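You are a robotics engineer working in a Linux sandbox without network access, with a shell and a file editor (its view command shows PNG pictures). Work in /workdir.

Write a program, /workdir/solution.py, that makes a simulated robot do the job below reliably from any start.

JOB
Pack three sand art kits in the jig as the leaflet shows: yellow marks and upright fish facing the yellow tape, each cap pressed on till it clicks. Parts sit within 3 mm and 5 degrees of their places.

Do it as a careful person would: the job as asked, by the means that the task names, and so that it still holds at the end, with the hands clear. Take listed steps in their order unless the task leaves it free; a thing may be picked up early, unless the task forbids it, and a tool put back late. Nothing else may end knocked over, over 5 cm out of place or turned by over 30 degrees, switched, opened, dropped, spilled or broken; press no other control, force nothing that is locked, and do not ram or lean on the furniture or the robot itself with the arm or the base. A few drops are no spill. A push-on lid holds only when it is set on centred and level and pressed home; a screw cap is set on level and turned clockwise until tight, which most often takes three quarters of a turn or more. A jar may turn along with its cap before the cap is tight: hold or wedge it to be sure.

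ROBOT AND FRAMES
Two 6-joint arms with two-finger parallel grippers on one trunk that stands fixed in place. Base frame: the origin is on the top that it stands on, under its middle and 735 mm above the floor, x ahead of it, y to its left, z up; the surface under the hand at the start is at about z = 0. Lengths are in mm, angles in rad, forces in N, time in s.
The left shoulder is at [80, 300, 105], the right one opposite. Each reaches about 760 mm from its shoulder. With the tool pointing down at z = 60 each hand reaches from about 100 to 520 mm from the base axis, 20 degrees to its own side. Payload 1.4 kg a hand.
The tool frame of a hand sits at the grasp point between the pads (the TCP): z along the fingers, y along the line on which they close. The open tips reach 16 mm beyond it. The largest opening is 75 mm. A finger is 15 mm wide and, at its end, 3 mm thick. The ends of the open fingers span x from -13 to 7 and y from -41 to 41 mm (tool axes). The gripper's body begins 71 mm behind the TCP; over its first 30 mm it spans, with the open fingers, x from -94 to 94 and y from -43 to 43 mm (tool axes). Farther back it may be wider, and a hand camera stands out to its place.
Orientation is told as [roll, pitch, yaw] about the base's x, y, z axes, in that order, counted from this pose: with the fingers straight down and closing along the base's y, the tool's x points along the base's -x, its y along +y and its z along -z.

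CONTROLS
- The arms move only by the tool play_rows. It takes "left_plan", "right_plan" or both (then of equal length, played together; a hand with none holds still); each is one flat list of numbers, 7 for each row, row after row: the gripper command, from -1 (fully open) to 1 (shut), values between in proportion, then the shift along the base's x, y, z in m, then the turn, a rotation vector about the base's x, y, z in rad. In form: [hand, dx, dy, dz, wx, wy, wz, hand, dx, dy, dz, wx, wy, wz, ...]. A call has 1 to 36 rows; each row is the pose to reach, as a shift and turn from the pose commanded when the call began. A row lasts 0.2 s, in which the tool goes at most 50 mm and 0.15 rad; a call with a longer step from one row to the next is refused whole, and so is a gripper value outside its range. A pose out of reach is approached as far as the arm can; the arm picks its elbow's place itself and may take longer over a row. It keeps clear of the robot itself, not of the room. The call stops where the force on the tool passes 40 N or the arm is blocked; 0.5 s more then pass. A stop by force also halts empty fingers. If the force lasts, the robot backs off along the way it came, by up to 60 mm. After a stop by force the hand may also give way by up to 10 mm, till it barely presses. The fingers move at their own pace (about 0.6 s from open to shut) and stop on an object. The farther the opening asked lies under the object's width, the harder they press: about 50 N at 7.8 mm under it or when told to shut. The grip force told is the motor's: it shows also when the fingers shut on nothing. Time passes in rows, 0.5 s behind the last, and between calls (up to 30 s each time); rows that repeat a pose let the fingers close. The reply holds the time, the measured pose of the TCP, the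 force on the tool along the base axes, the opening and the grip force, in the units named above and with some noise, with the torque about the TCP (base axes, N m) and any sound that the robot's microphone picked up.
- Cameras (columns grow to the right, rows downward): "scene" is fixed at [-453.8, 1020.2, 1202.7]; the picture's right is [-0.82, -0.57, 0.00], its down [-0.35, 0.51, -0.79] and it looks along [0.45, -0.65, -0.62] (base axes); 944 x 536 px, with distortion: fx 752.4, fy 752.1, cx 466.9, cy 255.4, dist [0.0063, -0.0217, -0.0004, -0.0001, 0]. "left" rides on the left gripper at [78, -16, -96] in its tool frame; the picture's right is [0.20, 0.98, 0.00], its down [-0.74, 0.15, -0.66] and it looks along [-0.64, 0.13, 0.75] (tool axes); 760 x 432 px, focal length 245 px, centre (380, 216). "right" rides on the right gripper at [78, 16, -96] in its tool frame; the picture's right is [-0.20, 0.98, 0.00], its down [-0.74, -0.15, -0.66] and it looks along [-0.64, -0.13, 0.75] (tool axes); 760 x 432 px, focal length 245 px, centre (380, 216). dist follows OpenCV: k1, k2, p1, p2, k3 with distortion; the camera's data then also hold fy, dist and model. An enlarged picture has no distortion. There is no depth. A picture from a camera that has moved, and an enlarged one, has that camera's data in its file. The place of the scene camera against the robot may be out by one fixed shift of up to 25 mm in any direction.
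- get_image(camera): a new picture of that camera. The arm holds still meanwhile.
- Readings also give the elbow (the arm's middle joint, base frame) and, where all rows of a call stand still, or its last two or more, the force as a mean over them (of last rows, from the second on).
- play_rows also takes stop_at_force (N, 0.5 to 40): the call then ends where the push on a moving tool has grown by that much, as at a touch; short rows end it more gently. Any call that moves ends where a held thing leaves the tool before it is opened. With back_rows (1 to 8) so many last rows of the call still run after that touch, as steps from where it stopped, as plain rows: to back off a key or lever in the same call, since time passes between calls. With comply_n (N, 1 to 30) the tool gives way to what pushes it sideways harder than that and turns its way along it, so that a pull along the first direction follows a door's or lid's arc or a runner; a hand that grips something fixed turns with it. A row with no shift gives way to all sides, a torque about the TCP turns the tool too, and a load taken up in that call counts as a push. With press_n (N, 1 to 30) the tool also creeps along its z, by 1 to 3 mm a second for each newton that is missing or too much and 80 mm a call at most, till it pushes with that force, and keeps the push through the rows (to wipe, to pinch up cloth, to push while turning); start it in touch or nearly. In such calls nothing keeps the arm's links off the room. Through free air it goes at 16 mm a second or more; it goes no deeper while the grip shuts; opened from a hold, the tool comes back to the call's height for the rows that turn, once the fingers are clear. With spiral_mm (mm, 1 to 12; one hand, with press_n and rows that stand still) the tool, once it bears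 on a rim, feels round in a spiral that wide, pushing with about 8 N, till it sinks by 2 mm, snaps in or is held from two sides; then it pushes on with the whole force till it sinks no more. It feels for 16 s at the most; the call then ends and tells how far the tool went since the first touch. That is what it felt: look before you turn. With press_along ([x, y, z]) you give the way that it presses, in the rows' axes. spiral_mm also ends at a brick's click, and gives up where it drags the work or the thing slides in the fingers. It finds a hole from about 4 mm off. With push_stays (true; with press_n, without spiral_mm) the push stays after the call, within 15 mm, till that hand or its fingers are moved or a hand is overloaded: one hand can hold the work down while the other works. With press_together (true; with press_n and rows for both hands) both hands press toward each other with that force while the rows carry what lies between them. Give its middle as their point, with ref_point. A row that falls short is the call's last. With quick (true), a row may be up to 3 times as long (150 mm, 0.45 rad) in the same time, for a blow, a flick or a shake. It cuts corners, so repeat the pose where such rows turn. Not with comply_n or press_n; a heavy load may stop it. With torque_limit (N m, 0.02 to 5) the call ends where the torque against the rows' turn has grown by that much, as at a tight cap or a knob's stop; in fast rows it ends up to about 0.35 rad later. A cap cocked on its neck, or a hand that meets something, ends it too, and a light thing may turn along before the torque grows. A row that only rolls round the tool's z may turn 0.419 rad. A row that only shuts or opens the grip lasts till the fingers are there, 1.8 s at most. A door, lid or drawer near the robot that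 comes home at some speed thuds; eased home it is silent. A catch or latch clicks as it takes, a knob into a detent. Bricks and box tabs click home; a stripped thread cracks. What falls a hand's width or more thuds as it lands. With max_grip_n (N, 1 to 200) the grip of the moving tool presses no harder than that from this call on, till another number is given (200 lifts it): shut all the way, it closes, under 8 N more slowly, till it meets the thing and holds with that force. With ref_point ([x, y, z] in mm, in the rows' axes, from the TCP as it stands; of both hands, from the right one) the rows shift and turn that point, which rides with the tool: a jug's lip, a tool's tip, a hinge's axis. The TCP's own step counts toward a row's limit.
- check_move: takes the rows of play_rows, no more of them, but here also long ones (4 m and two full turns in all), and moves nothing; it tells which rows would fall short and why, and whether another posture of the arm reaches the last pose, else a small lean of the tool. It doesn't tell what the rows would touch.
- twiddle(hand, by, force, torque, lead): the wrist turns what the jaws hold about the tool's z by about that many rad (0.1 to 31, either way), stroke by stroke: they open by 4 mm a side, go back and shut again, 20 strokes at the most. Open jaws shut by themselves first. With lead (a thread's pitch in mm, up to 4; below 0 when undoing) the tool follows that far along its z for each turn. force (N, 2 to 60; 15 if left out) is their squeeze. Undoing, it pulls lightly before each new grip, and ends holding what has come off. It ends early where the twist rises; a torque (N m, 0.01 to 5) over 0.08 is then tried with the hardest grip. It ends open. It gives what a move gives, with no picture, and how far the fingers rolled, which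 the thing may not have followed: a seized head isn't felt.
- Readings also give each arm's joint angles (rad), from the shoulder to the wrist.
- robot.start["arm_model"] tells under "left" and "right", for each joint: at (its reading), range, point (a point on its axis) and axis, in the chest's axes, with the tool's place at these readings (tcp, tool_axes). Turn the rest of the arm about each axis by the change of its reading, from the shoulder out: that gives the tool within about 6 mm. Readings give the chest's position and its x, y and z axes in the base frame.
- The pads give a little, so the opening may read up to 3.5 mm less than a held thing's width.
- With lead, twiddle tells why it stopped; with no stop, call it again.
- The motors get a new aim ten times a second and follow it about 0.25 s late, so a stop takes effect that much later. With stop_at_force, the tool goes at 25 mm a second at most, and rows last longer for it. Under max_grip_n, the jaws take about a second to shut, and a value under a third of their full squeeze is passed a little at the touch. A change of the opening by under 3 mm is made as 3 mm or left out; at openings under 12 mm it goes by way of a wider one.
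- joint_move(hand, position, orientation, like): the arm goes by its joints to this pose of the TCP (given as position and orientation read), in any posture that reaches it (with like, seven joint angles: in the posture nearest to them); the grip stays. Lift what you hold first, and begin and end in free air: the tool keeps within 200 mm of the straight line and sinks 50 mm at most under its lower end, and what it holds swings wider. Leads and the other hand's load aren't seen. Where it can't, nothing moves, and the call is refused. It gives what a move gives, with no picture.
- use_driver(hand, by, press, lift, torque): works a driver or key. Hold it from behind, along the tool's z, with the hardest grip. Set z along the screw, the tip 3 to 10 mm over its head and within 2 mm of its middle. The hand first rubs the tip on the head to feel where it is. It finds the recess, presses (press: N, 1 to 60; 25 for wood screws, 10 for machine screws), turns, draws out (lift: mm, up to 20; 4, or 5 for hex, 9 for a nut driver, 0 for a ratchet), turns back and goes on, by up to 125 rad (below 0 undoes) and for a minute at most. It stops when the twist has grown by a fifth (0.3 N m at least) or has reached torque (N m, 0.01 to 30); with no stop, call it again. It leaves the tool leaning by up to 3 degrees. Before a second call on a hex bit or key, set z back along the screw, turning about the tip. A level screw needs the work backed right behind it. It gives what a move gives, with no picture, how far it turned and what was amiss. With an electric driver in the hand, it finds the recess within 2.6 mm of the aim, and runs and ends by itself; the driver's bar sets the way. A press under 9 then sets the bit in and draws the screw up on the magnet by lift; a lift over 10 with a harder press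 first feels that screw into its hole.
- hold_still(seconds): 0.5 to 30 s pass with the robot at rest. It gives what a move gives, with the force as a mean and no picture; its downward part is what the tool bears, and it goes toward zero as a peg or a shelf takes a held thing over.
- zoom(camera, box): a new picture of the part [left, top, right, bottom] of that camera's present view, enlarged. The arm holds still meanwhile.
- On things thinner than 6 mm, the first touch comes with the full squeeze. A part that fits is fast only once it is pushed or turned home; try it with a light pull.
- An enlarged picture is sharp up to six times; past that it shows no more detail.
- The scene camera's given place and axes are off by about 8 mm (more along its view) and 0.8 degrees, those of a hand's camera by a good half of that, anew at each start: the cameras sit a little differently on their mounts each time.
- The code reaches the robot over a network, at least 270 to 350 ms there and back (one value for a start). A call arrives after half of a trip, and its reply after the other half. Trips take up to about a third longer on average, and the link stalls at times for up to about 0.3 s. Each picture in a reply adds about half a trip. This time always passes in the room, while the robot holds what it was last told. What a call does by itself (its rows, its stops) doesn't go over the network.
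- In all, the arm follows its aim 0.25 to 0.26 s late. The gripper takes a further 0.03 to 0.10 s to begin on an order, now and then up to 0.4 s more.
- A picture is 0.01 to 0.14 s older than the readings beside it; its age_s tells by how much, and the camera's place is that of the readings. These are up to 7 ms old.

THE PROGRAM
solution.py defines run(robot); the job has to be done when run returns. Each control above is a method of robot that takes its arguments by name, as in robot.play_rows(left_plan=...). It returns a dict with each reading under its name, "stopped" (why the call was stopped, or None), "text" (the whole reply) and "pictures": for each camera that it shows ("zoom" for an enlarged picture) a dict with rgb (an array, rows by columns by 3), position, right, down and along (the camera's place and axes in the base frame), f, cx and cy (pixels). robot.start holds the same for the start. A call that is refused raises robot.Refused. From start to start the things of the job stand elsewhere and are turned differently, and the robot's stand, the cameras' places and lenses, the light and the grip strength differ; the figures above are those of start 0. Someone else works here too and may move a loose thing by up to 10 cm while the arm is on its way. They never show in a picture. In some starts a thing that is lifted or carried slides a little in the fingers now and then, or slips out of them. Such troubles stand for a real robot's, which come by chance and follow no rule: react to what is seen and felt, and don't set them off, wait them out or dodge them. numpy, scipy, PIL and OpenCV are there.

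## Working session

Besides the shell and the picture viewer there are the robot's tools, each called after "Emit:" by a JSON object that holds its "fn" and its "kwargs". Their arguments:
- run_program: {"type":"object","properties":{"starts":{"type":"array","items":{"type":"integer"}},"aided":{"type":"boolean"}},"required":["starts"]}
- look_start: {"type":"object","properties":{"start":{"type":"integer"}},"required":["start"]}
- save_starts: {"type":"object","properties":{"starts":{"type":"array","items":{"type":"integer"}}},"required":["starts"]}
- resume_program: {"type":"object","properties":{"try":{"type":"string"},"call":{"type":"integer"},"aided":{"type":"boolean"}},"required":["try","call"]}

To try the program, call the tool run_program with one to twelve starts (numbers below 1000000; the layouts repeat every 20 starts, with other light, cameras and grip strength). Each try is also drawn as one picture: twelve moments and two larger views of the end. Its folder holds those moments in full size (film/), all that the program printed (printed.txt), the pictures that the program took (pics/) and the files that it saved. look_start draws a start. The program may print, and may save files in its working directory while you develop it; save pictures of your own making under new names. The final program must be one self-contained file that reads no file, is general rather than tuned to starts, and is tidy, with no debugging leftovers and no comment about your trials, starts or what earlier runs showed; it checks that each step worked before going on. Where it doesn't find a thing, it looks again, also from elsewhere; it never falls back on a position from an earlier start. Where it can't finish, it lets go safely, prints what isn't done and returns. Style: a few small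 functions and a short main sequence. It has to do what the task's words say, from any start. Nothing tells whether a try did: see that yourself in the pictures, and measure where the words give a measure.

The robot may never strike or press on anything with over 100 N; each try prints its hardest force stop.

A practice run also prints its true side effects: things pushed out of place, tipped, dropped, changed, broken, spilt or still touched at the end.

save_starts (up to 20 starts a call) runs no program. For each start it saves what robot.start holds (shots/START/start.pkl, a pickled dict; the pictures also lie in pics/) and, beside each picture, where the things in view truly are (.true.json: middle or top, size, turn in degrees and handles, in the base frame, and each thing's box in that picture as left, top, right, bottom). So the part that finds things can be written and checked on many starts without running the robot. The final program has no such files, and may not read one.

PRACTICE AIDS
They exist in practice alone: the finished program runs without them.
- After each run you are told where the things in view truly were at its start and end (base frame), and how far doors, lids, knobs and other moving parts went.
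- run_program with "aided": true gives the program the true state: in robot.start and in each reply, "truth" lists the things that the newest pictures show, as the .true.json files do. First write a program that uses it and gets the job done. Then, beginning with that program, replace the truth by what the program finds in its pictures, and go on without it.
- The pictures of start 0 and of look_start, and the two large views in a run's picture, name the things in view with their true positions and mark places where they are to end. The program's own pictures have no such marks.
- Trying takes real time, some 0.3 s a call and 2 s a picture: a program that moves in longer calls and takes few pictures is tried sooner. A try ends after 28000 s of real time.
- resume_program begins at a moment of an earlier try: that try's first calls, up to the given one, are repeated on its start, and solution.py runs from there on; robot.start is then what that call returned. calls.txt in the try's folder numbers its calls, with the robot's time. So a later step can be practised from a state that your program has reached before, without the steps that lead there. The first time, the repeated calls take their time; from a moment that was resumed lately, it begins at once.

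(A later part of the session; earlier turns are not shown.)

View /workdir/v/a.png

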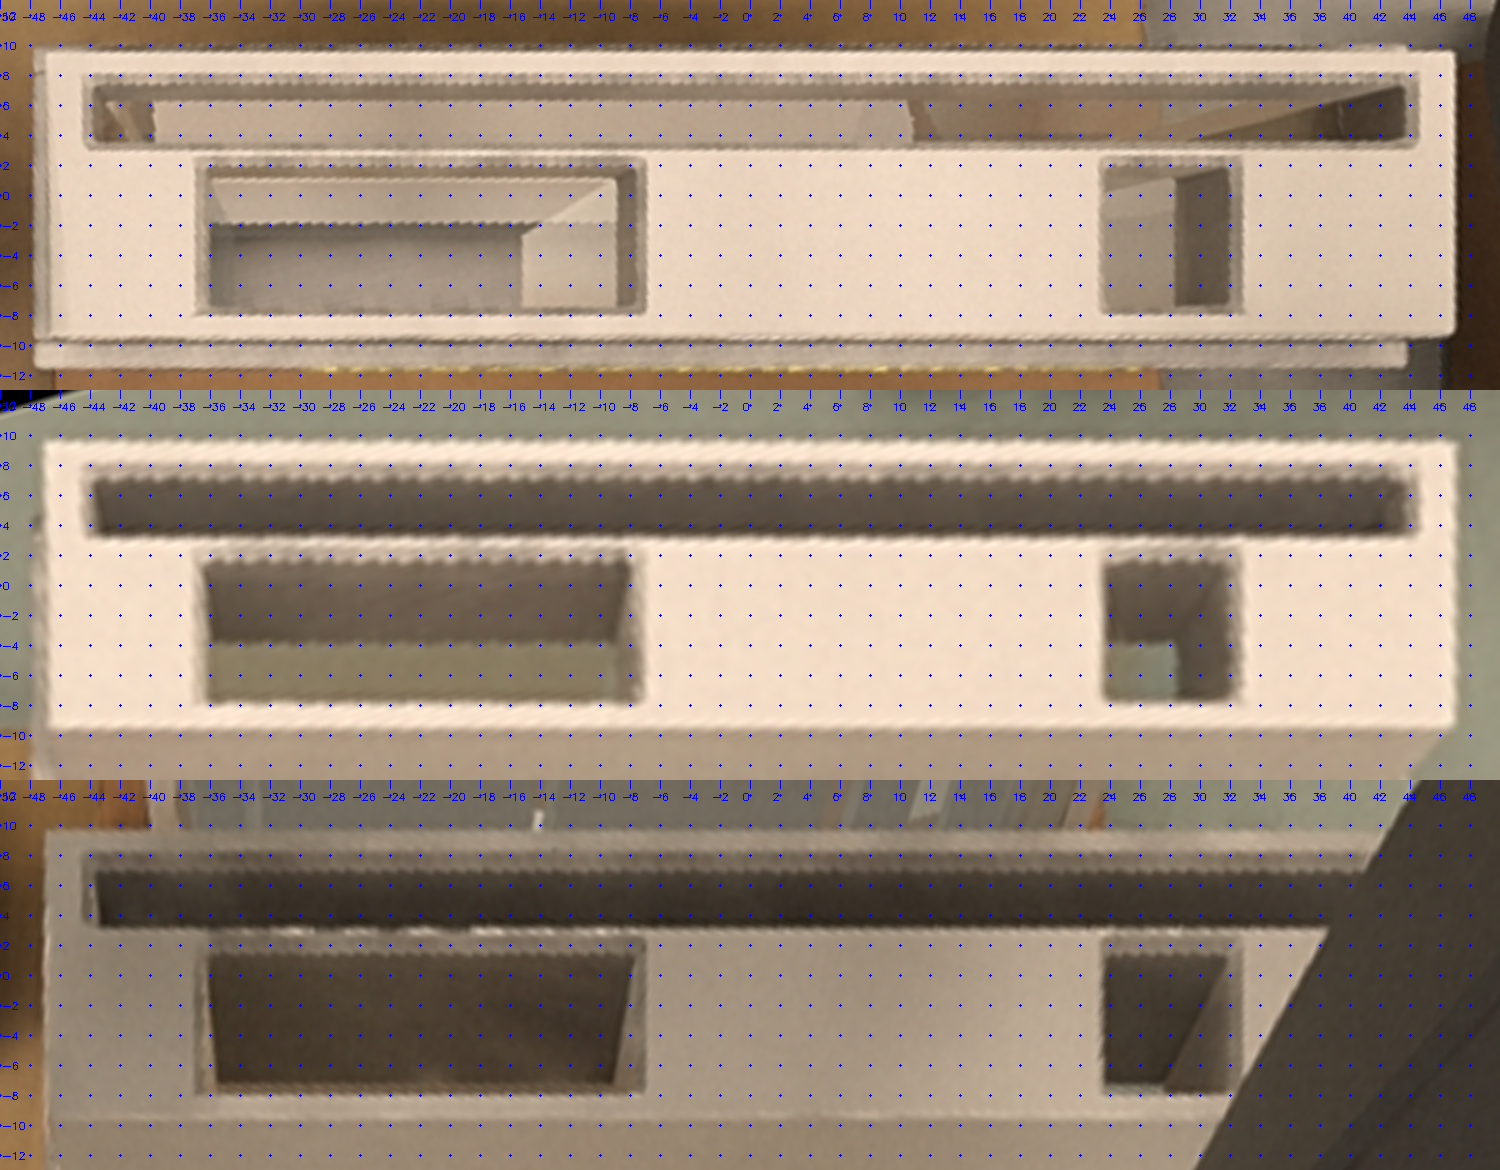

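```bash
cd /workdir; ls -la . src; cat kin.py; cat exp_base.py; cat dev.py
```

```text
.:
total 100
drwxr-xr-x  8 agent agent 4096 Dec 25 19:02 .
drwxr-xr-x 22 root  root  4096 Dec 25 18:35 ..
-rw-r--r--  1 agent agent 2157 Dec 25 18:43 an1.py
-rw-r--r--  1 agent agent 5026 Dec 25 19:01 dev.py
-rw-r--r--  1 agent agent  348 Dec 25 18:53 dry.py
-rw-r--r--  1 agent agent 3703 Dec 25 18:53 exp2.py
-rw-r--r--  1 agent agent 4326 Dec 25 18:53 exp_base.py
-rw-r--r--  1 agent agent  674 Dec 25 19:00 g1.py
-rw-r--r--  1 agent agent 1245 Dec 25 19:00 g2.py
-rw-r--r--  1 agent agent 1203 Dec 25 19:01 g3.py
-rw-r--r--  1 agent agent 2104 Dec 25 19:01 g4.py
-rw-r--r--  1 agent agent 2324 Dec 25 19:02 g5.py
-rw-r--r--  1 agent agent 1180 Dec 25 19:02 g6.py
-rw-r--r--  1 agent agent 2184 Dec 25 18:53 kin.py
drwxr-xr-x  2 agent agent 4096 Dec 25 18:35 pics
drwxr-xr-x  7 agent agent 4096 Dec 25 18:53 runs
-rw-r--r--  1 agent agent  585 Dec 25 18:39 sheet.py
drwxr-xr-x 22 agent agent 4096 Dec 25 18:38 shots
-rw-r--r--  1 agent agent 8041 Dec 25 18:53 solution.py
drwxr-xr-x  2 agent agent 4096 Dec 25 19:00 src
drwxr-xr-x  3 agent agent 4096 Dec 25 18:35 start0
drwxr-xr-x  2 agent agent 4096 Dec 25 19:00 v

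src:
total 28
drwxr-xr-x 2 agent agent 4096 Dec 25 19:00 .
drwxr-xr-x 8 agent agent 4096 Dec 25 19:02 ..
-rw-r--r-- 1 agent agent 1687 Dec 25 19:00 a_head.py
-rw-r--r-- 1 agent agent 2920 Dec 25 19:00 b_shapes.py
-rw-r--r-- 1 agent agent 9263 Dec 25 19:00 c_vision.py
import numpy as np, json
from scipy.spatial.transform import Rotation as Rot
LO=np.array([-2.58,-1.536,0.035,-1.536,-1.536,-2.059]);HI=np.array([2.58,2.059,3.054,1.536,1.536,2.059])
BASE={'left':np.array([60,300,105.]),'right':np.array([60,-300,105.])}
def ik(hand,p,R):
    """p (...,3), R (...,3,3) -> q(...,6), margin"""
    x,y,z=R[...,0],R[...,1],R[...,2]
    W=p-44*x-166.4*z-BASE[hand]
    a=np.arctan2(W[...,1],W[...,0]); r=np.hypot(W[...,0],W[...,1])
    er=np.stack([np.cos(a),np.sin(a),0*a],-1); et=np.stack([-np.sin(a),np.cos(a),0*a],-1)
    zr=(z*er).sum(-1); zt=(z*et).sum(-1)
    pitch=np.arctan2(zr,-z[...,2]); q5=np.arcsin(np.clip(zt,-1,1))
    wr=r-20-74*np.sin(pitch); wz=W[...,2]+74*np.cos(pitch)
    d=np.hypot(wr,wz)
    c=(d*d-264**2-252.25**2)/(2*264*252.25)
    bend=np.arccos(np.clip(c,-1,1))
    q2=np.arctan2(wr,wz)-np.arctan2(252.25*np.sin(bend),264+252.25*np.cos(bend))
    q3=bend+1.811-np.pi/2
    q4=np.pi-pitch-q2-q3
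    x0=-(er*np.cos(pitch)[...,None]+np.array([0,0,1.])*np.sin(pitch)[...,None])
    y0=np.cross(z,x0)
    q6=np.arctan2((x*y0).sum(-1),(x*x0).sum(-1))
    q=np.stack([a,q2,q3,q4,q5,q6],-1)
    m=np.minimum(q-LO,HI-q).min(-1)
    m=np.minimum(m,(516-d)/200)
    return q,m
def Rz(a):
    c,s=np.cos(a),np.sin(a); return np.array([[c,-s,0],[s,c,0],[0,0,1.]])
def Ry(a):
    c,s=np.cos(a),np.sin(a); return np.array([[c,0,s],[0,1,0],[-s,0,c]])
def Rx(a):
    c,s=np.cos(a),np.sin(a); return np.array([[1,0,0],[0,c,-s],[0,s,c]])
DOWN=np.diag([-1.,1,-1])
def layout(i):
    t=json.load(open(f'/workdir/shots/{i}/pics/000_scene.true.json'))['things']
    o={}
    for x in t: o.setdefault(x['name'].split()[-1],[]).append(x)
    return o
def fk(hand,q):
    a,q2,q3,q4,q5,q6=q
    er=np.array([np.cos(a),np.sin(a),0]);et=np.array([-np.sin(a),np.cos(a),0]);ez=np.array([0,0,1.])
    e=1.811-q2-q3;pitch=np.pi-q2-q3-q4
    d=er*np.sin(pitch)-ez*np.cos(pitch)
    W=BASE[hand]+er*(20+264*np.sin(q2)+252.25*np.cos(e))+ez*(264*np.cos(q2)+252.25*np.sin(e))+74*d
    z=d*np.cos(q5)+et*np.sin(q5);x0=-(er*np.cos(pitch)+ez*np.sin(pitch));y0=np.cross(z,x0)
    x=x0*np.cos(q6)+y0*np.sin(q6)
    return W+44*x+166.4*z,np.stack([x,np.cross(z,x),z],1)
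import numpy as np, time, pickle
from scipy.spatial.transform import Rotation as Rot
from PIL import Image
np.set_printoptions(precision=2,suppress=True,linewidth=200)
def Rz(a): return Rot.from_euler('z',a,degrees=True).as_matrix()
def Ry(a): return Rot.from_euler('y',a,degrees=True).as_matrix()
def Rx(a): return Rot.from_euler('x',a,degrees=True).as_matrix()
DOWN=np.diag([-1.,1,-1])
def rv(R): return Rot.from_matrix(R).as_rotvec()
import numpy as np, json
from scipy.spatial.transform import Rotation as Rot
LO=np.array([-2.58,-1.536,0.035,-1.536,-1.536,-2.059]);HI=np.array([2.58,2.059,3.054,1.536,1.536,2.059])
BASE={'left':np.array([60,300,105.]),'right':np.array([60,-300,105.])}
def ik(hand,p,R):
    """p (...,3), R (...,3,3) -> q(...,6), margin"""
    x,y,z=R[...,0],R[...,1],R[...,2]
    W=p-44*x-166.4*z-BASE[hand]
    a=np.arctan2(W[...,1],W[...,0]); r=np.hypot(W[...,0],W[...,1])
    er=np.stack([np.cos(a),np.sin(a),0*a],-1); et=np.stack([-np.sin(a),np.cos(a),0*a],-1)
    zr=(z*er).sum(-1); zt=(z*et).sum(-1)
    pitch=np.arctan2(zr,-z[...,2]); q5=np.arcsin(np.clip(zt,-1,1))
    wr=r-20-74*np.sin(pitch); wz=W[...,2]+74*np.cos(pitch)
    d=np.hypot(wr,wz)
    c=(d*d-264**2-252.25**2)/(2*264*252.25)
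    bend=np.arccos(np.clip(c,-1,1))
    q2=np.arctan2(wr,wz)-np.arctan2(252.25*np.sin(bend),264+252.25*np.cos(bend))
    q3=bend+1.811-np.pi/2
    q4=np.pi-pitch-q2-q3
    x0=-(er*np.cos(pitch)[...,None]+np.array([0,0,1.])*np.sin(pitch)[...,None])
    y0=np.cross(z,x0)
    q6=np.arctan2((x*y0).sum(-1),(x*x0).sum(-1))
    q=np.stack([a,q2,q3,q4,q5,q6],-1)
    m=np.minimum(q-LO,HI-q).min(-1)
    m=np.minimum(m,(516-d)/200)
    return q,m
def fk(hand,q):
    a,q2,q3,q4,q5,q6=q
    er=np.array([np.cos(a),np.sin(a),0]);et=np.array([-np.sin(a),np.cos(a),0]);ez=np.array([0,0,1.])
    e=1.811-q2-q3;pitch=np.pi-q2-q3-q4
    d=er*np.sin(pitch)-ez*np.cos(pitch)
    W=BASE[hand]+er*(20+264*np.sin(q2)+252.25*np.cos(e))+ez*(264*np.cos(q2)+252.25*np.sin(e))+74*d
    z=d*np.cos(q5)+et*np.sin(q5);x0=-(er*np.cos(pitch)+ez*np.sin(pitch));y0=np.cross(z,x0)
    x=x0*np.cos(q6)+y0*np.sin(q6)
    return W+44*x+166.4*z,np.stack([x,np.cross(z,x),z],1)

class A:
    def __init__(s,robot,hand):
        s.robot=robot;s.hand=hand;s.g=-1;s.read(robot.start)
    def read(s,r):
        s.r=r;s.p=np.array(r[s.hand+'_position']);s.R=Rot.from_euler('xyz',r[s.hand+'_orientation']).as_matrix()@DOWN
        s.f=np.array(r[s.hand+'_contact_force']);s.gap=r[s.hand+'_finger_gap']
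    def rows(s,rows,**k):
        r=s.robot.play_rows(**{s.hand+'_plan':[float(v) for d,w in rows for v in [s.g,*(np.array(d)/1000),*w]]},**k)
        s.read(r)
        if r['stopped']: print('STOP',r['stopped'])
        return r
    def by(s,d,w=(0,0,0),step=30,**k):
        d=np.array(d,float);w=np.array(w,float)
        n=max(1,int(np.ceil(max(np.linalg.norm(d)/step,np.linalg.norm(w)/0.12))))
        return s.rows([(d*i/n,w*i/n) for i in range(1,n+1)],**k)
    def to(s,p,R=None,n=1,**k):
        R=s.R if R is None else R
        for i in range(n):
            r=s.by(np.array(p)-s.p,rv(R@s.R.T),**k)
        print(s.hand,'to',np.array(p),'err',s.p-p,np.degrees(rv(s.R@R.T)),'f',s.f,'t',r['time'])
        return r
    def j(s,p,R=None,n=1):
        R=s.R if R is None else R
        q0,_=ik(s.hand,s.p,s.R);q1,m=ik(s.hand,np.array(p,float),R)
        if m<0: print('INFEASIBLE',p,q1)
        q1=np.clip(q1,LO+.01,HI-.01)
        N=int(np.ceil(np.abs(q1-q0).sum()/0.1))+1
        N=min(N,36)
        rows=[]
        for i in range(1,N+1):
            P,Q=fk(s.hand,q0+(q1-q0)*i/N);rows.append((P-s.p,rv(Q@s.R.T)))
        r=s.rows(rows)
        for i in range(n-1): r=s.by(np.array(p)-s.p,rv(R@s.R.T))
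        e=np.linalg.norm(s.p-p)
        print(s.hand,'to' if e<10 else 'FAR',np.array(p),'err',s.p-p,np.degrees(rv(s.R@R.T)),'f',s.f,'t',r['time'])
        if e>10: print(r['text'][-400:])
    def grip(s,gap,**k):
        s.g=1-2*gap/75
        return s.rows([((0,0,0),(0,0,0))],**k)
def proj(c,P):
    d=np.array(P)-c['position'];z=d@c['along']
    return np.array([c['cx']+c['f']*(d@c['right'])/z,c['cy']+c['f']*(d@c['down'])/z])
def zoomat(robot,cam,c,P,k):
    u,v=proj(c,P);H,W=c['rgb'].shape[:2];w,h=W/k/2,H/k/2
    u=np.clip(u,w,W-w);v=np.clip(v,h,H-h)
    return robot.zoom(camera=cam,box=[int(u-w),int(v-h),int(u+w),int(v+h)])
import json, glob, pickle, time, os
from PIL import Image
_src=''.join(open(f).read() for f in sorted(glob.glob('/workdir/src/[a-z]_*.py')))
open('/workdir/v/_all.py','w').write(_src)
exec(compile(_src,'/workdir/v/_all.py','exec'))
np.set_printoptions(precision=2,suppress=True,linewidth=200)
def load(f):
    f=f.replace('.png','')
    p=json.load(open(f+'.json')); p['rgb']=np.array(Image.open(f+'.png').convert('RGB'))
    return View(p)
def draw(view,items,others=[],k=2,crop=None,reach=1):
    im=cv2.resize(view.rgb.astype(np.uint8),None,fx=k,fy=k,interpolation=cv2.INTER_CUBIC)
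    for i,(shape,pose) in enumerate(items):
        m,n,c=outline(view,shape,pose,others+[x for j,x in enumerate(items) if j!=i],reach,3000)
        px=(view.pixels(apply(inv(view.pose)@pose,m))+0.5)*k-0.5
        col=[(0,255,255),(255,0,255),(0,255,0),(0,80,255)][i%4]
        for p in px: cv2.circle(im,tuple((p*16).astype(int)),10,col,-1,cv2.LINE_AA,4)
    if crop: im=im[crop[1]*k:crop[3]*k,crop[0]*k:crop[2]*k]
    return im
def save(ims,out,cols=2,scale=1.0):
    import sheet
    sheet.sheet(ims if isinstance(ims,list) else [ims],out,cols if isinstance(ims,list) else 1,scale)
def camdoubt(view,pose,mm=8,deg=3):
    return spread(inv(pose)@view.pose,mm,deg)
def camerr(view,true,est):
    """true camera pose relative to the read one, in base axes"""
    C=true@inv(est)@view.pose
    return np.r_[C[:3,3]-view.pose[:3,3],np.degrees(Rotation.from_matrix(C[:3,:3]@view.pose[:3,:3].T).as_rotvec())]
def rectify(view,pose,x0,x1,y0,y1,k,grid=10):
    """picture of the plane z=0 of pose"""
    X,Y=np.meshgrid(np.arange(x0,x1,1/k),np.arange(y1,y0,-1/k))
    P=np.stack([X,Y,0*X],-1).reshape(-1,3)
    px=view.pixels(apply(inv(view.pose)@pose,P)).reshape(X.shape+(2,))
    im=cv2.remap(view.rgb,px.astype(np.float32),None,cv2.INTER_CUBIC).clip(0,255).astype(np.uint8)
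    for x in np.arange(np.ceil(x0/grid)*grid,x1,grid):
        u=int(round((x-x0)*k));cv2.line(im,(u,0),(u,8),(0,0,255),1);cv2.putText(im,'%g'%x,(u-8,20),0,0.35,(0,0,255))
        for y in np.arange(np.ceil(y0/grid)*grid,y1,grid):
            v=int(round((y1-y)*k));cv2.circle(im,(u,v),1,(0,0,255),-1)
    for y in np.arange(np.ceil(y0/grid)*grid,y1,grid):
        v=int(round((y1-y)*k));cv2.putText(im,'%g'%y,(2,v+4),0,0.35,(0,0,255))
    return im
def param_fit(make,par,free,shots,iters=4,sig=None,others=None):
    """make(par)->faces ; shots: list of [views,guess,doubt]"""
    par=dict(par);p0=dict(par);S=Shape(make(par));poses=[]
    for k,(vs,T,D) in enumerate(shots):
        P,s=fit(vs,S,T,others(k) if others else [],D);poses.append(P)
    for it in range(iters):
        S=Shape(make(par));Q=S.quads
        A=Q.reshape(-1,3);B=np.roll(Q,-1,1).reshape(-1,3)
        dQ=[]
        for n in free:
            q=dict(par);q[n]+=0.01;dQ.append((np.array([x for x,_ in make(q)],float)-Q)/0.01)
        dQ=np.array(dQ);dA=dQ.reshape(len(free),-1,3);dB=np.roll(dQ,-1,2).reshape(len(free),-1,3)
        nf=len(free);N=nf+6*len(shots);data=[]
        for k,(vs,T,D) in enumerate(shots):
            for v in vs:
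                e=outline(v,S,poses[k],others(k) if others else [],1,900)
                if not len(e[0]): continue
                sl,pl,st=edge_offsets(v,poses[k],e)
                m=e[0];d=B-A;t=np.clip(((m[:,None]-A)*d).sum(2)/((d*d).sum(1)+1e-9),0,1)
                dist=np.linalg.norm(A+t[...,None]*d-m[:,None],axis=2);j=dist.argmin(1);t=t[np.arange(len(j)),j][:,None]
                dm=dA[:,j]*(1-t)+dB[:,j]*t
                J=np.zeros((len(m),N));J[:,:nf]=np.einsum('fnc,nc->nf',dm,sl[:,:3]);J[:,nf+6*k:nf+6*k+6]=sl
                data.append((J,pl,st))
        J,pl,st=map(np.concatenate,zip(*data))
        H0=np.zeros((N,N));g0=np.zeros(N)
        for i,n in enumerate(free): H0[i,i]=1/1.5**2;g0[i]=H0[i,i]*(par[n]-p0[n])
        for k,(vs,T,D) in enumerate(shots):
            s=slice(nf+6*k,nf+6*k+6);H0[s,s]=inv(D@D.T+np.diag([1e-6]*3+[1e-10]*3));g0[s]=H0[s,s]@untwist(inv(T)@poses[k])
        x=np.zeros(N)
        for w in np.repeat((3,2.5,2,1.5) if it==0 else (2,1.5,1.2,1) if it<iters-1 else (1.2,1,.8),3):
            W=st*np.exp(-.5*((pl-(J@x)[:,None])/w)**2);tot=W.sum(1)+1e-9;aim=(W*pl).sum(1)/tot;tr=tot/(tot+.15)/1.5**2
            H=J.T*tr@J+H0;x=np.linalg.solve(H,J.T@(tr*aim)-g0)
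        for i,n in enumerate(free): par[n]+=x[i]
        for k in range(len(shots)): poses[k]=poses[k]@twist(x[nf+6*k:nf+6*k+6])
    sd=np.sqrt(np.diag(inv(H)))
    print(' '.join(f'{n}={par[n]:.2f}({sd[i]:.2f})' for i,n in enumerate(free)))
    S=Shape(make(par))
    for k,(vs,T,D) in enumerate(shots): print(k,round(float(agreement(vs[0],poses[k][None],outline(vs[0],S,poses[k],others(k) if others else [],2,300),2)[0]),2),camerr(vs[0],T,poses[k]))
    return par,S,poses
def moved(faces,x=0,y=0,z=0): return [(np.array(q)+[x,y,z],p) for q,p in faces]
R3='runs/003_start10/pics/';R4='runs/004_start10/pics/';R6='runs/006_start10/pics/'
def shot(names,T,mm=8,deg=3):
    vs=[load(n) for n in names];return [vs,T,camdoubt(vs[0],T,mm,deg)]
```

```bash
cd /workdir; cat src/a_head.py src/b_shapes.py src/c_vision.py
```

```text
"""Packs three sand art kits in the jig, in the order of the leaflet.

Lengths are in mm.  A pose is a 4x4 matrix.  A part's own frame stands in the middle of its foot:
x to the right as seen from its front, y to its back, z up.
"""
import itertools

import cv2
import numpy as np
from scipy.spatial.transform import Rotation

RNG = np.random.default_rng(0)


# ---------------------------------------------------------------- poses

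def shift(x=0.0, y=0.0, z=0.0):
    pose = np.eye(4)
    pose[:3, 3] = x, y, z
    return pose


def turn(axis, degrees):
    pose = np.eye(4)
    pose[:3, :3] = Rotation.from_euler(axis, degrees, degrees=True).as_matrix()
    return pose


def twist(step):
    """The poses for steps of the form [x, y, z, rotation vector]."""
    step = np.asarray(step, float)
    pose = np.zeros(step.shape[:-1] + (4, 4))
    pose[..., :3, :3] = Rotation.from_rotvec(step[..., 3:]).as_matrix()
    pose[..., :3, 3], pose[..., 3, 3] = step[..., :3], 1
    return pose


def untwist(pose):
    return np.concatenate([pose[..., :3, 3], Rotation.from_matrix(pose[..., :3, :3]).as_rotvec()], -1)


def inv(pose):
    return np.linalg.inv(pose)


def apply(pose, points):
    return points @ np.swapaxes(pose[..., :3, :3], -1, -2) + pose[..., None, :3, 3]


def yaw_of(pose):
    return np.degrees(np.arctan2(pose[1, 0], pose[0, 0]))


def spread(frame, mm, degrees):
    """Six columns: the steps of one standard deviation along and about the axes of a frame."""
    axes, origin = frame[:3, :3], frame[:3, 3]
    steps = np.block([[axes, np.cross(origin, axes.T).T], [np.zeros((3, 3)), axes]])
    return steps * np.r_[np.ones(3) * mm, np.ones(3) * np.radians(degrees)]


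# ---------------------------------------------------------------- shapes

COLOURS = dict(table=(165, 178, 170), brown=(190, 130, 78), pit=(95, 58, 32), tape=(250, 245, 95),
               wood=(215, 178, 120), bar=(165, 115, 72), white=(228, 224, 218), hole=(125, 120, 112),
               red=(205, 45, 50), label=(225, 210, 65), fish=(235, 235, 75), card=(205, 200, 185),
               stick=(245, 205, 125), blister=(190, 190, 185), black=(55, 55, 55))
OPPONENT = np.array([[0.25, 0.25, 0.25], [1, -1, 0], [0.4, 0.4, -0.8]], np.float32).T


class Shape:
    """A thing's faces, each a quadrilateral with a paint, and marks along their edges."""

    def __init__(self, faces):
        self.quads = np.array([quad for quad, _ in faces], float)
        self.paint = np.array([paint for _, paint in faces])
        ends = {tuple(sorted([tuple(a), tuple(b)])) for quad in self.quads.round(3)
                for a, b in zip(quad, np.roll(quad, 1, 0)) if (a != b).any()}
        marks, steps = [], []
        for a, b in np.array(sorted(ends)):
            count = int(np.linalg.norm(b - a) / 0.6) + 1
            marks.append(a + np.outer(np.arange(count) + 0.5, b - a) / count)
            steps.append(np.tile((b - a) / count, (count, 1)))
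        self.marks, self.steps = np.concatenate(marks), np.concatenate(steps)


def ring(x0, x1, y0, y1, z):
    return np.array([[x0, y0, z], [x1, y0, z], [x1, y1, z], [x0, y1, z]], float)


def loft(low, high, paints):
    """The faces between two rings; of a box, these are its front, right, back and left."""
    paints = itertools.cycle(paints.split())
    return [([low[i - 1], low[i], high[i], high[i - 1]], next(paints)) for i in np.roll(range(len(low)), -1)]


def block(x0, x1, y0, y1, z0, z1, paint, sides=None):
    low, high = ring(x0, x1, y0, y1, z0), ring(x0, x1, y0, y1, z1)
    return loft(low, high, sides or paint) + [(high, paint), (low[::-1], paint)]


def hollow(x, y, length, width, top, depth, bevel, paint, inside):
    """An opening in a top face, with a bevelled mouth."""
    mouth, neck, floor = [ring(x - length / 2 - b, x + length / 2 + b, y - width / 2 - b, y + width / 2 + b, z)
                          for b, z in ((bevel, top), (0, top - bevel), (0, top - depth))]
    return ([(mouth, 'opening'), (floor, inside)] + loft(floor[::-1], neck[::-1], inside)
            + (loft(neck[::-1], mouth[::-1], paint) if bevel else []))


def sticker(x0, x1, y, z0, z1, paint):
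    """A patch on a front face."""
    return [([[x0, y, z0], [x1, y, z0], [x1, y, z1], [x0, y, z1]], paint)]


def rod(radius, length, paint):
    angles = np.arange(12) * np.pi / 6
    low = np.c_[radius * np.cos(angles), radius * np.sin(angles), np.zeros(12)]
    high = low + (0, 0, length)
    fans = [[0, i, i + 1, i + 2] for i in range(1, 11, 2)]
    return loft(low, high, paint) + [(high[fan], paint) for fan in fans] + [(low[fan[::-1]], paint) for fan in fans]


# ---------------------------------------------------------------- seeing

class View:
    """A picture and the pose of its camera."""

    def __init__(self, picture):
        self.pose = np.eye(4)
        axes = np.stack([picture['right'], picture['down'], picture['along']], 1)
        self.pose[:3, :3], self.pose[:3, 3] = Rotation.from_matrix(axes).as_matrix(), picture['position']
        self.f, self.centre = picture['f'], np.array([picture['cx'], picture['cy']]) - 0.5
        self.rgb = picture['rgb'].astype(np.float32)
        self.size = np.array(self.rgb.shape[1::-1])
        self.blurs = {}

    def pixels(self, points):
        """Where points, given in the camera's frame, lie in the picture."""
        return points[..., :2] / np.maximum(points[..., 2:], 1.0) * self.f + self.centre

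    def rays(self, pixels):
        return np.c_[(pixels - self.centre) / self.f, np.ones(len(pixels))]

    def sample(self, pixels, blur, log=False):
        if (blur, log) not in self.blurs:
            soft = cv2.GaussianBlur(self.rgb, (0, 0), blur)
            self.blurs[blur, log] = tone(soft) if log else soft
        return cv2.remap(self.blurs[blur, log], pixels.astype(np.float32), None, cv2.INTER_LINEAR,
                         borderMode=cv2.BORDER_REPLICATE)


def tone(rgb):
    """Brightness and two hues, whose differences depend on neither exposure nor colour cast."""
    return np.log(rgb + np.float32(12)) @ OPPONENT


class Backdrop:
    """What a camera should see: casts rays at the faces of some things that stand on the table."""

    def __init__(self, things, camera):
        quads = np.concatenate([apply(inv(camera) @ pose, shape.quads) for shape, pose in things])
        paint = np.concatenate([shape.paint for shape, _ in things])
        normal = np.cross(quads[:, 2] - quads[:, 0], quads[:, 3] - quads[:, 1])
        normal /= np.linalg.norm(normal, axis=1, keepdims=True)
        offset = np.einsum('ij,ij->i', normal, quads[:, 0])
        seen = (offset < 0) & (quads[..., 2].max(1) > 0)
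        self.sides = np.cross(np.roll(quads, -1, 1), quads)[seen].transpose(1, 2, 0).astype(np.float32)
        self.normal, self.offset = normal[seen].astype(np.float32), offset[seen].astype(np.float32)
        self.opening = paint[seen] == 'opening'
        light = 0.68 + 0.32 * normal[seen] @ camera[2, :3]
        colours = np.array([COLOURS.get(name, (np.nan,) * 3) for name in paint[seen]]).reshape(-1, 3)
        self.tones = tone(np.vstack([colours * light[:, None], COLOURS['table']]))

    def cast(self, rays):
        """The depth and the tone that each ray meets; the tone is NaN where it can't be foretold."""
        rays = rays.astype(np.float32)
        within = np.all([rays @ side >= 0 for side in self.sides], 0)
        depth = np.where(within, self.offset / np.minimum(rays @ self.normal.T, -1e-9), np.inf)
        for column in np.flatnonzero(self.opening):
            rows = np.flatnonzero(within[:, column])
            depth[rows] = np.where(abs(depth[rows] - depth[rows, column, None]) < 0.01, np.inf, depth[rows])
        depth = np.c_[depth, np.full(len(rays), 1e9)]
        return depth.min(1), self.tones[depth.argmin(1)]


def outline(view, shape, pose, others, reach, count):
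    """Points on a thing's visible edges: their places in its frame, the normals in the picture and
    the change of tone between `reach` pixels to either side."""
    local = inv(view.pose) @ pose
    points = apply(local, shape.marks)
    pixels = view.pixels(points)
    step = view.pixels(points + shape.steps @ local[:3, :3].T) - pixels
    length = np.linalg.norm(step, axis=1) + 1e-9
    length *= (points[:, 2] > 15) & np.all((pixels > 3) & (pixels < view.size - 4), 1)
    pitch = max(3.0, length.sum() / (8 * count))
    chosen = np.flatnonzero(np.diff(np.floor(np.cumsum(length) / pitch), prepend=0))
    backdrop = Backdrop([(shape, pose)] + others, view.pose)
    chosen = chosen[backdrop.cast(view.rays(pixels[chosen]))[0] > points[chosen, 2] - 0.3]
    normal = step[chosen, ::-1] * (-1, 1) / length[chosen, None]
    ahead, behind, *wide = [backdrop.cast(view.rays(pixels[chosen] + normal * r))[1]
                            for r in (reach, -reach, reach + 3, -reach - 3)]
    change = ahead - behind
    useful = np.flatnonzero((np.linalg.norm(change, axis=1) > 0.04) & np.isfinite(sum(wide)[:, 0]))
    useful = useful[np.unique(np.linspace(0, len(useful) - 1, min(count, len(useful))).astype(int))]
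    return shape.marks[chosen[useful]], normal[useful], change[useful].astype(np.float32)


def agreement(view, poses, edges, reach):
    """For each pose, from -1 to 1, how well the picture shows the outline there."""
    marks, normal, change = edges
    if len(marks) < 8:
        return np.zeros(len(poses))
    local = (inv(view.pose) @ poses).astype(np.float32)
    pixels = view.pixels(apply(local, marks.astype(np.float32))).astype(np.float32)
    side = (normal * reach).astype(np.float32)
    seen = view.sample(pixels + side, reach / 2, True) - view.sample(pixels - side, reach / 2, True)
    size = (change ** 2).sum(1)
    match = 2 * np.einsum('pnc,nc->pn', seen, change) / (np.einsum('pnc,pnc->pn', seen, seen) + size + 0.002)
    weight = np.minimum(np.sqrt(size), 0.4)
    return match @ weight / weight.sum()


def search(view, shape, guess, others, doubt, tries=3000):
    """Narrows a cloud of poses round a guess down to the one that fits the picture best."""
    marks = outline(view, shape, guess, others, 2, 60)[0]
    if len(marks) < 8:
        return guess
    cloud = RNG.normal(size=(tries, doubt.shape[1]))
    moved = view.pixels(apply(inv(view.pose) @ guess @ twist(cloud[:200] @ doubt.T), marks))
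    width = np.median(np.linalg.norm(moved - np.median(moved, 0), axis=2))
    extent = np.ptp(np.median(moved, 0), axis=0).max()
    reach, best = 2.0 ** np.clip(np.round(np.log2(min(width / 3, extent / 16) + 1e-6)), 1, 4), guess
    while reach >= 2:
        edges = outline(view, shape, best, others, reach, 130)
        for _ in range(3):
            poses = guess @ twist(cloud @ doubt.T)
            score = agreement(view, poses, edges, reach) - 0.003 * (cloud ** 2).sum(1)
            order = np.argsort(-score)[:40]
            best, elite = poses[order[0]], cloud[order]
            pick = RNG.integers(40, size=(3, 700))
            cloud = np.vstack([elite, elite[pick[0]] + RNG.uniform(0, 0.7, (700, 1)) * (elite[pick[1]] - elite[pick[2]])
                               + RNG.normal(size=(700, cloud.shape[1])) * 0.25 * reach / max(width, reach)])
        reach /= 2
    return best


def edge_offsets(view, pose, edges):
    """For each outline point: how it moves across the edge with the pose, and the places and
    strengths of the like edges that the picture shows near it."""
    marks, normal, change = edges
    local = inv(view.pose) @ pose
    pixels = view.pixels(apply(local, marks))
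    moved = view.pixels(apply(local @ twist(np.diag([1e-2] * 3 + [1e-4] * 3)), marks)) - pixels
    slope = np.einsum('knc,nc->nk', moved, normal) / ([1e-2] * 3 + [1e-4] * 3)
    across = np.arange(-7, 7.1, 0.5)
    line = pixels[:, None] + across[:, None] * normal[:, None]
    profile = sum(view.sample(line + k * normal[:, None, ::-1] * (-1, 1), 0.8) for k in (-2, 0, 2)) / 3
    rise = np.gradient(profile, 0.5, axis=1) / (profile.mean(1, keepdims=True) + 12) @ OPPONENT
    size = np.linalg.norm(change, axis=1, keepdims=True)
    rise = np.einsum('nsc,nc->ns', rise, change / size)
    before, here, after = rise[:, :-2], rise[:, 1:-1], rise[:, 2:]
    peak = (here > before) & (here >= after) & (here > 0.004)
    place = across[1:-1] + 0.25 * (after - before) / np.maximum(2 * here - before - after, 1e-6)
    return slope, np.where(peak, place, 99), np.where(peak, here ** 2 / (here ** 2 + 0.02 ** 2 + (0.1 * size) ** 2), 0)


def refine(views, shape, guess, start, others, doubt):
    """Fits a thing's edges to a fraction of a pixel, weighed against the guess and its doubt."""
    prior = inv(doubt @ doubt.T + np.diag([1e-6] * 3 + [1e-10] * 3))
    pose = start
    for widths in ((2.5, 2, 1.5, 1.2), (1.5, 1.2, 1, 0.8, 0.8)):
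        found = [(view, outline(view, shape, pose, others, 1, 500)) for view in views]
        found = [edge_offsets(view, pose, edges) for view, edges in found if len(edges[0])]
        if not found:
            break
        slope, place, strength = map(np.concatenate, zip(*found))
        away, step = untwist(inv(guess) @ pose), np.zeros(6)
        for width in np.repeat(widths, 2):
            weight = strength * np.exp(-0.5 * ((place - (slope @ step)[:, None]) / width) ** 2)
            total = weight.sum(1) + 1e-9
            aim, trust = (weight * place).sum(1) / total, total / (total + 0.15) / 1.5 ** 2
            step = np.linalg.solve(slope.T * trust @ slope + prior, slope.T @ (trust * aim) - prior @ away)
        pose = pose @ twist(step)
    return pose


def fit(views, shape, guess, others, doubt):
    """A thing's pose in some pictures from one place, and how well they bear it out."""
    pose = refine(views, shape, guess, search(views[0], shape, guess, others, doubt), others, doubt)
    return pose, agreement(views[0], pose[None], outline(views[0], shape, pose, others, 2, 300), 2)[0]
```

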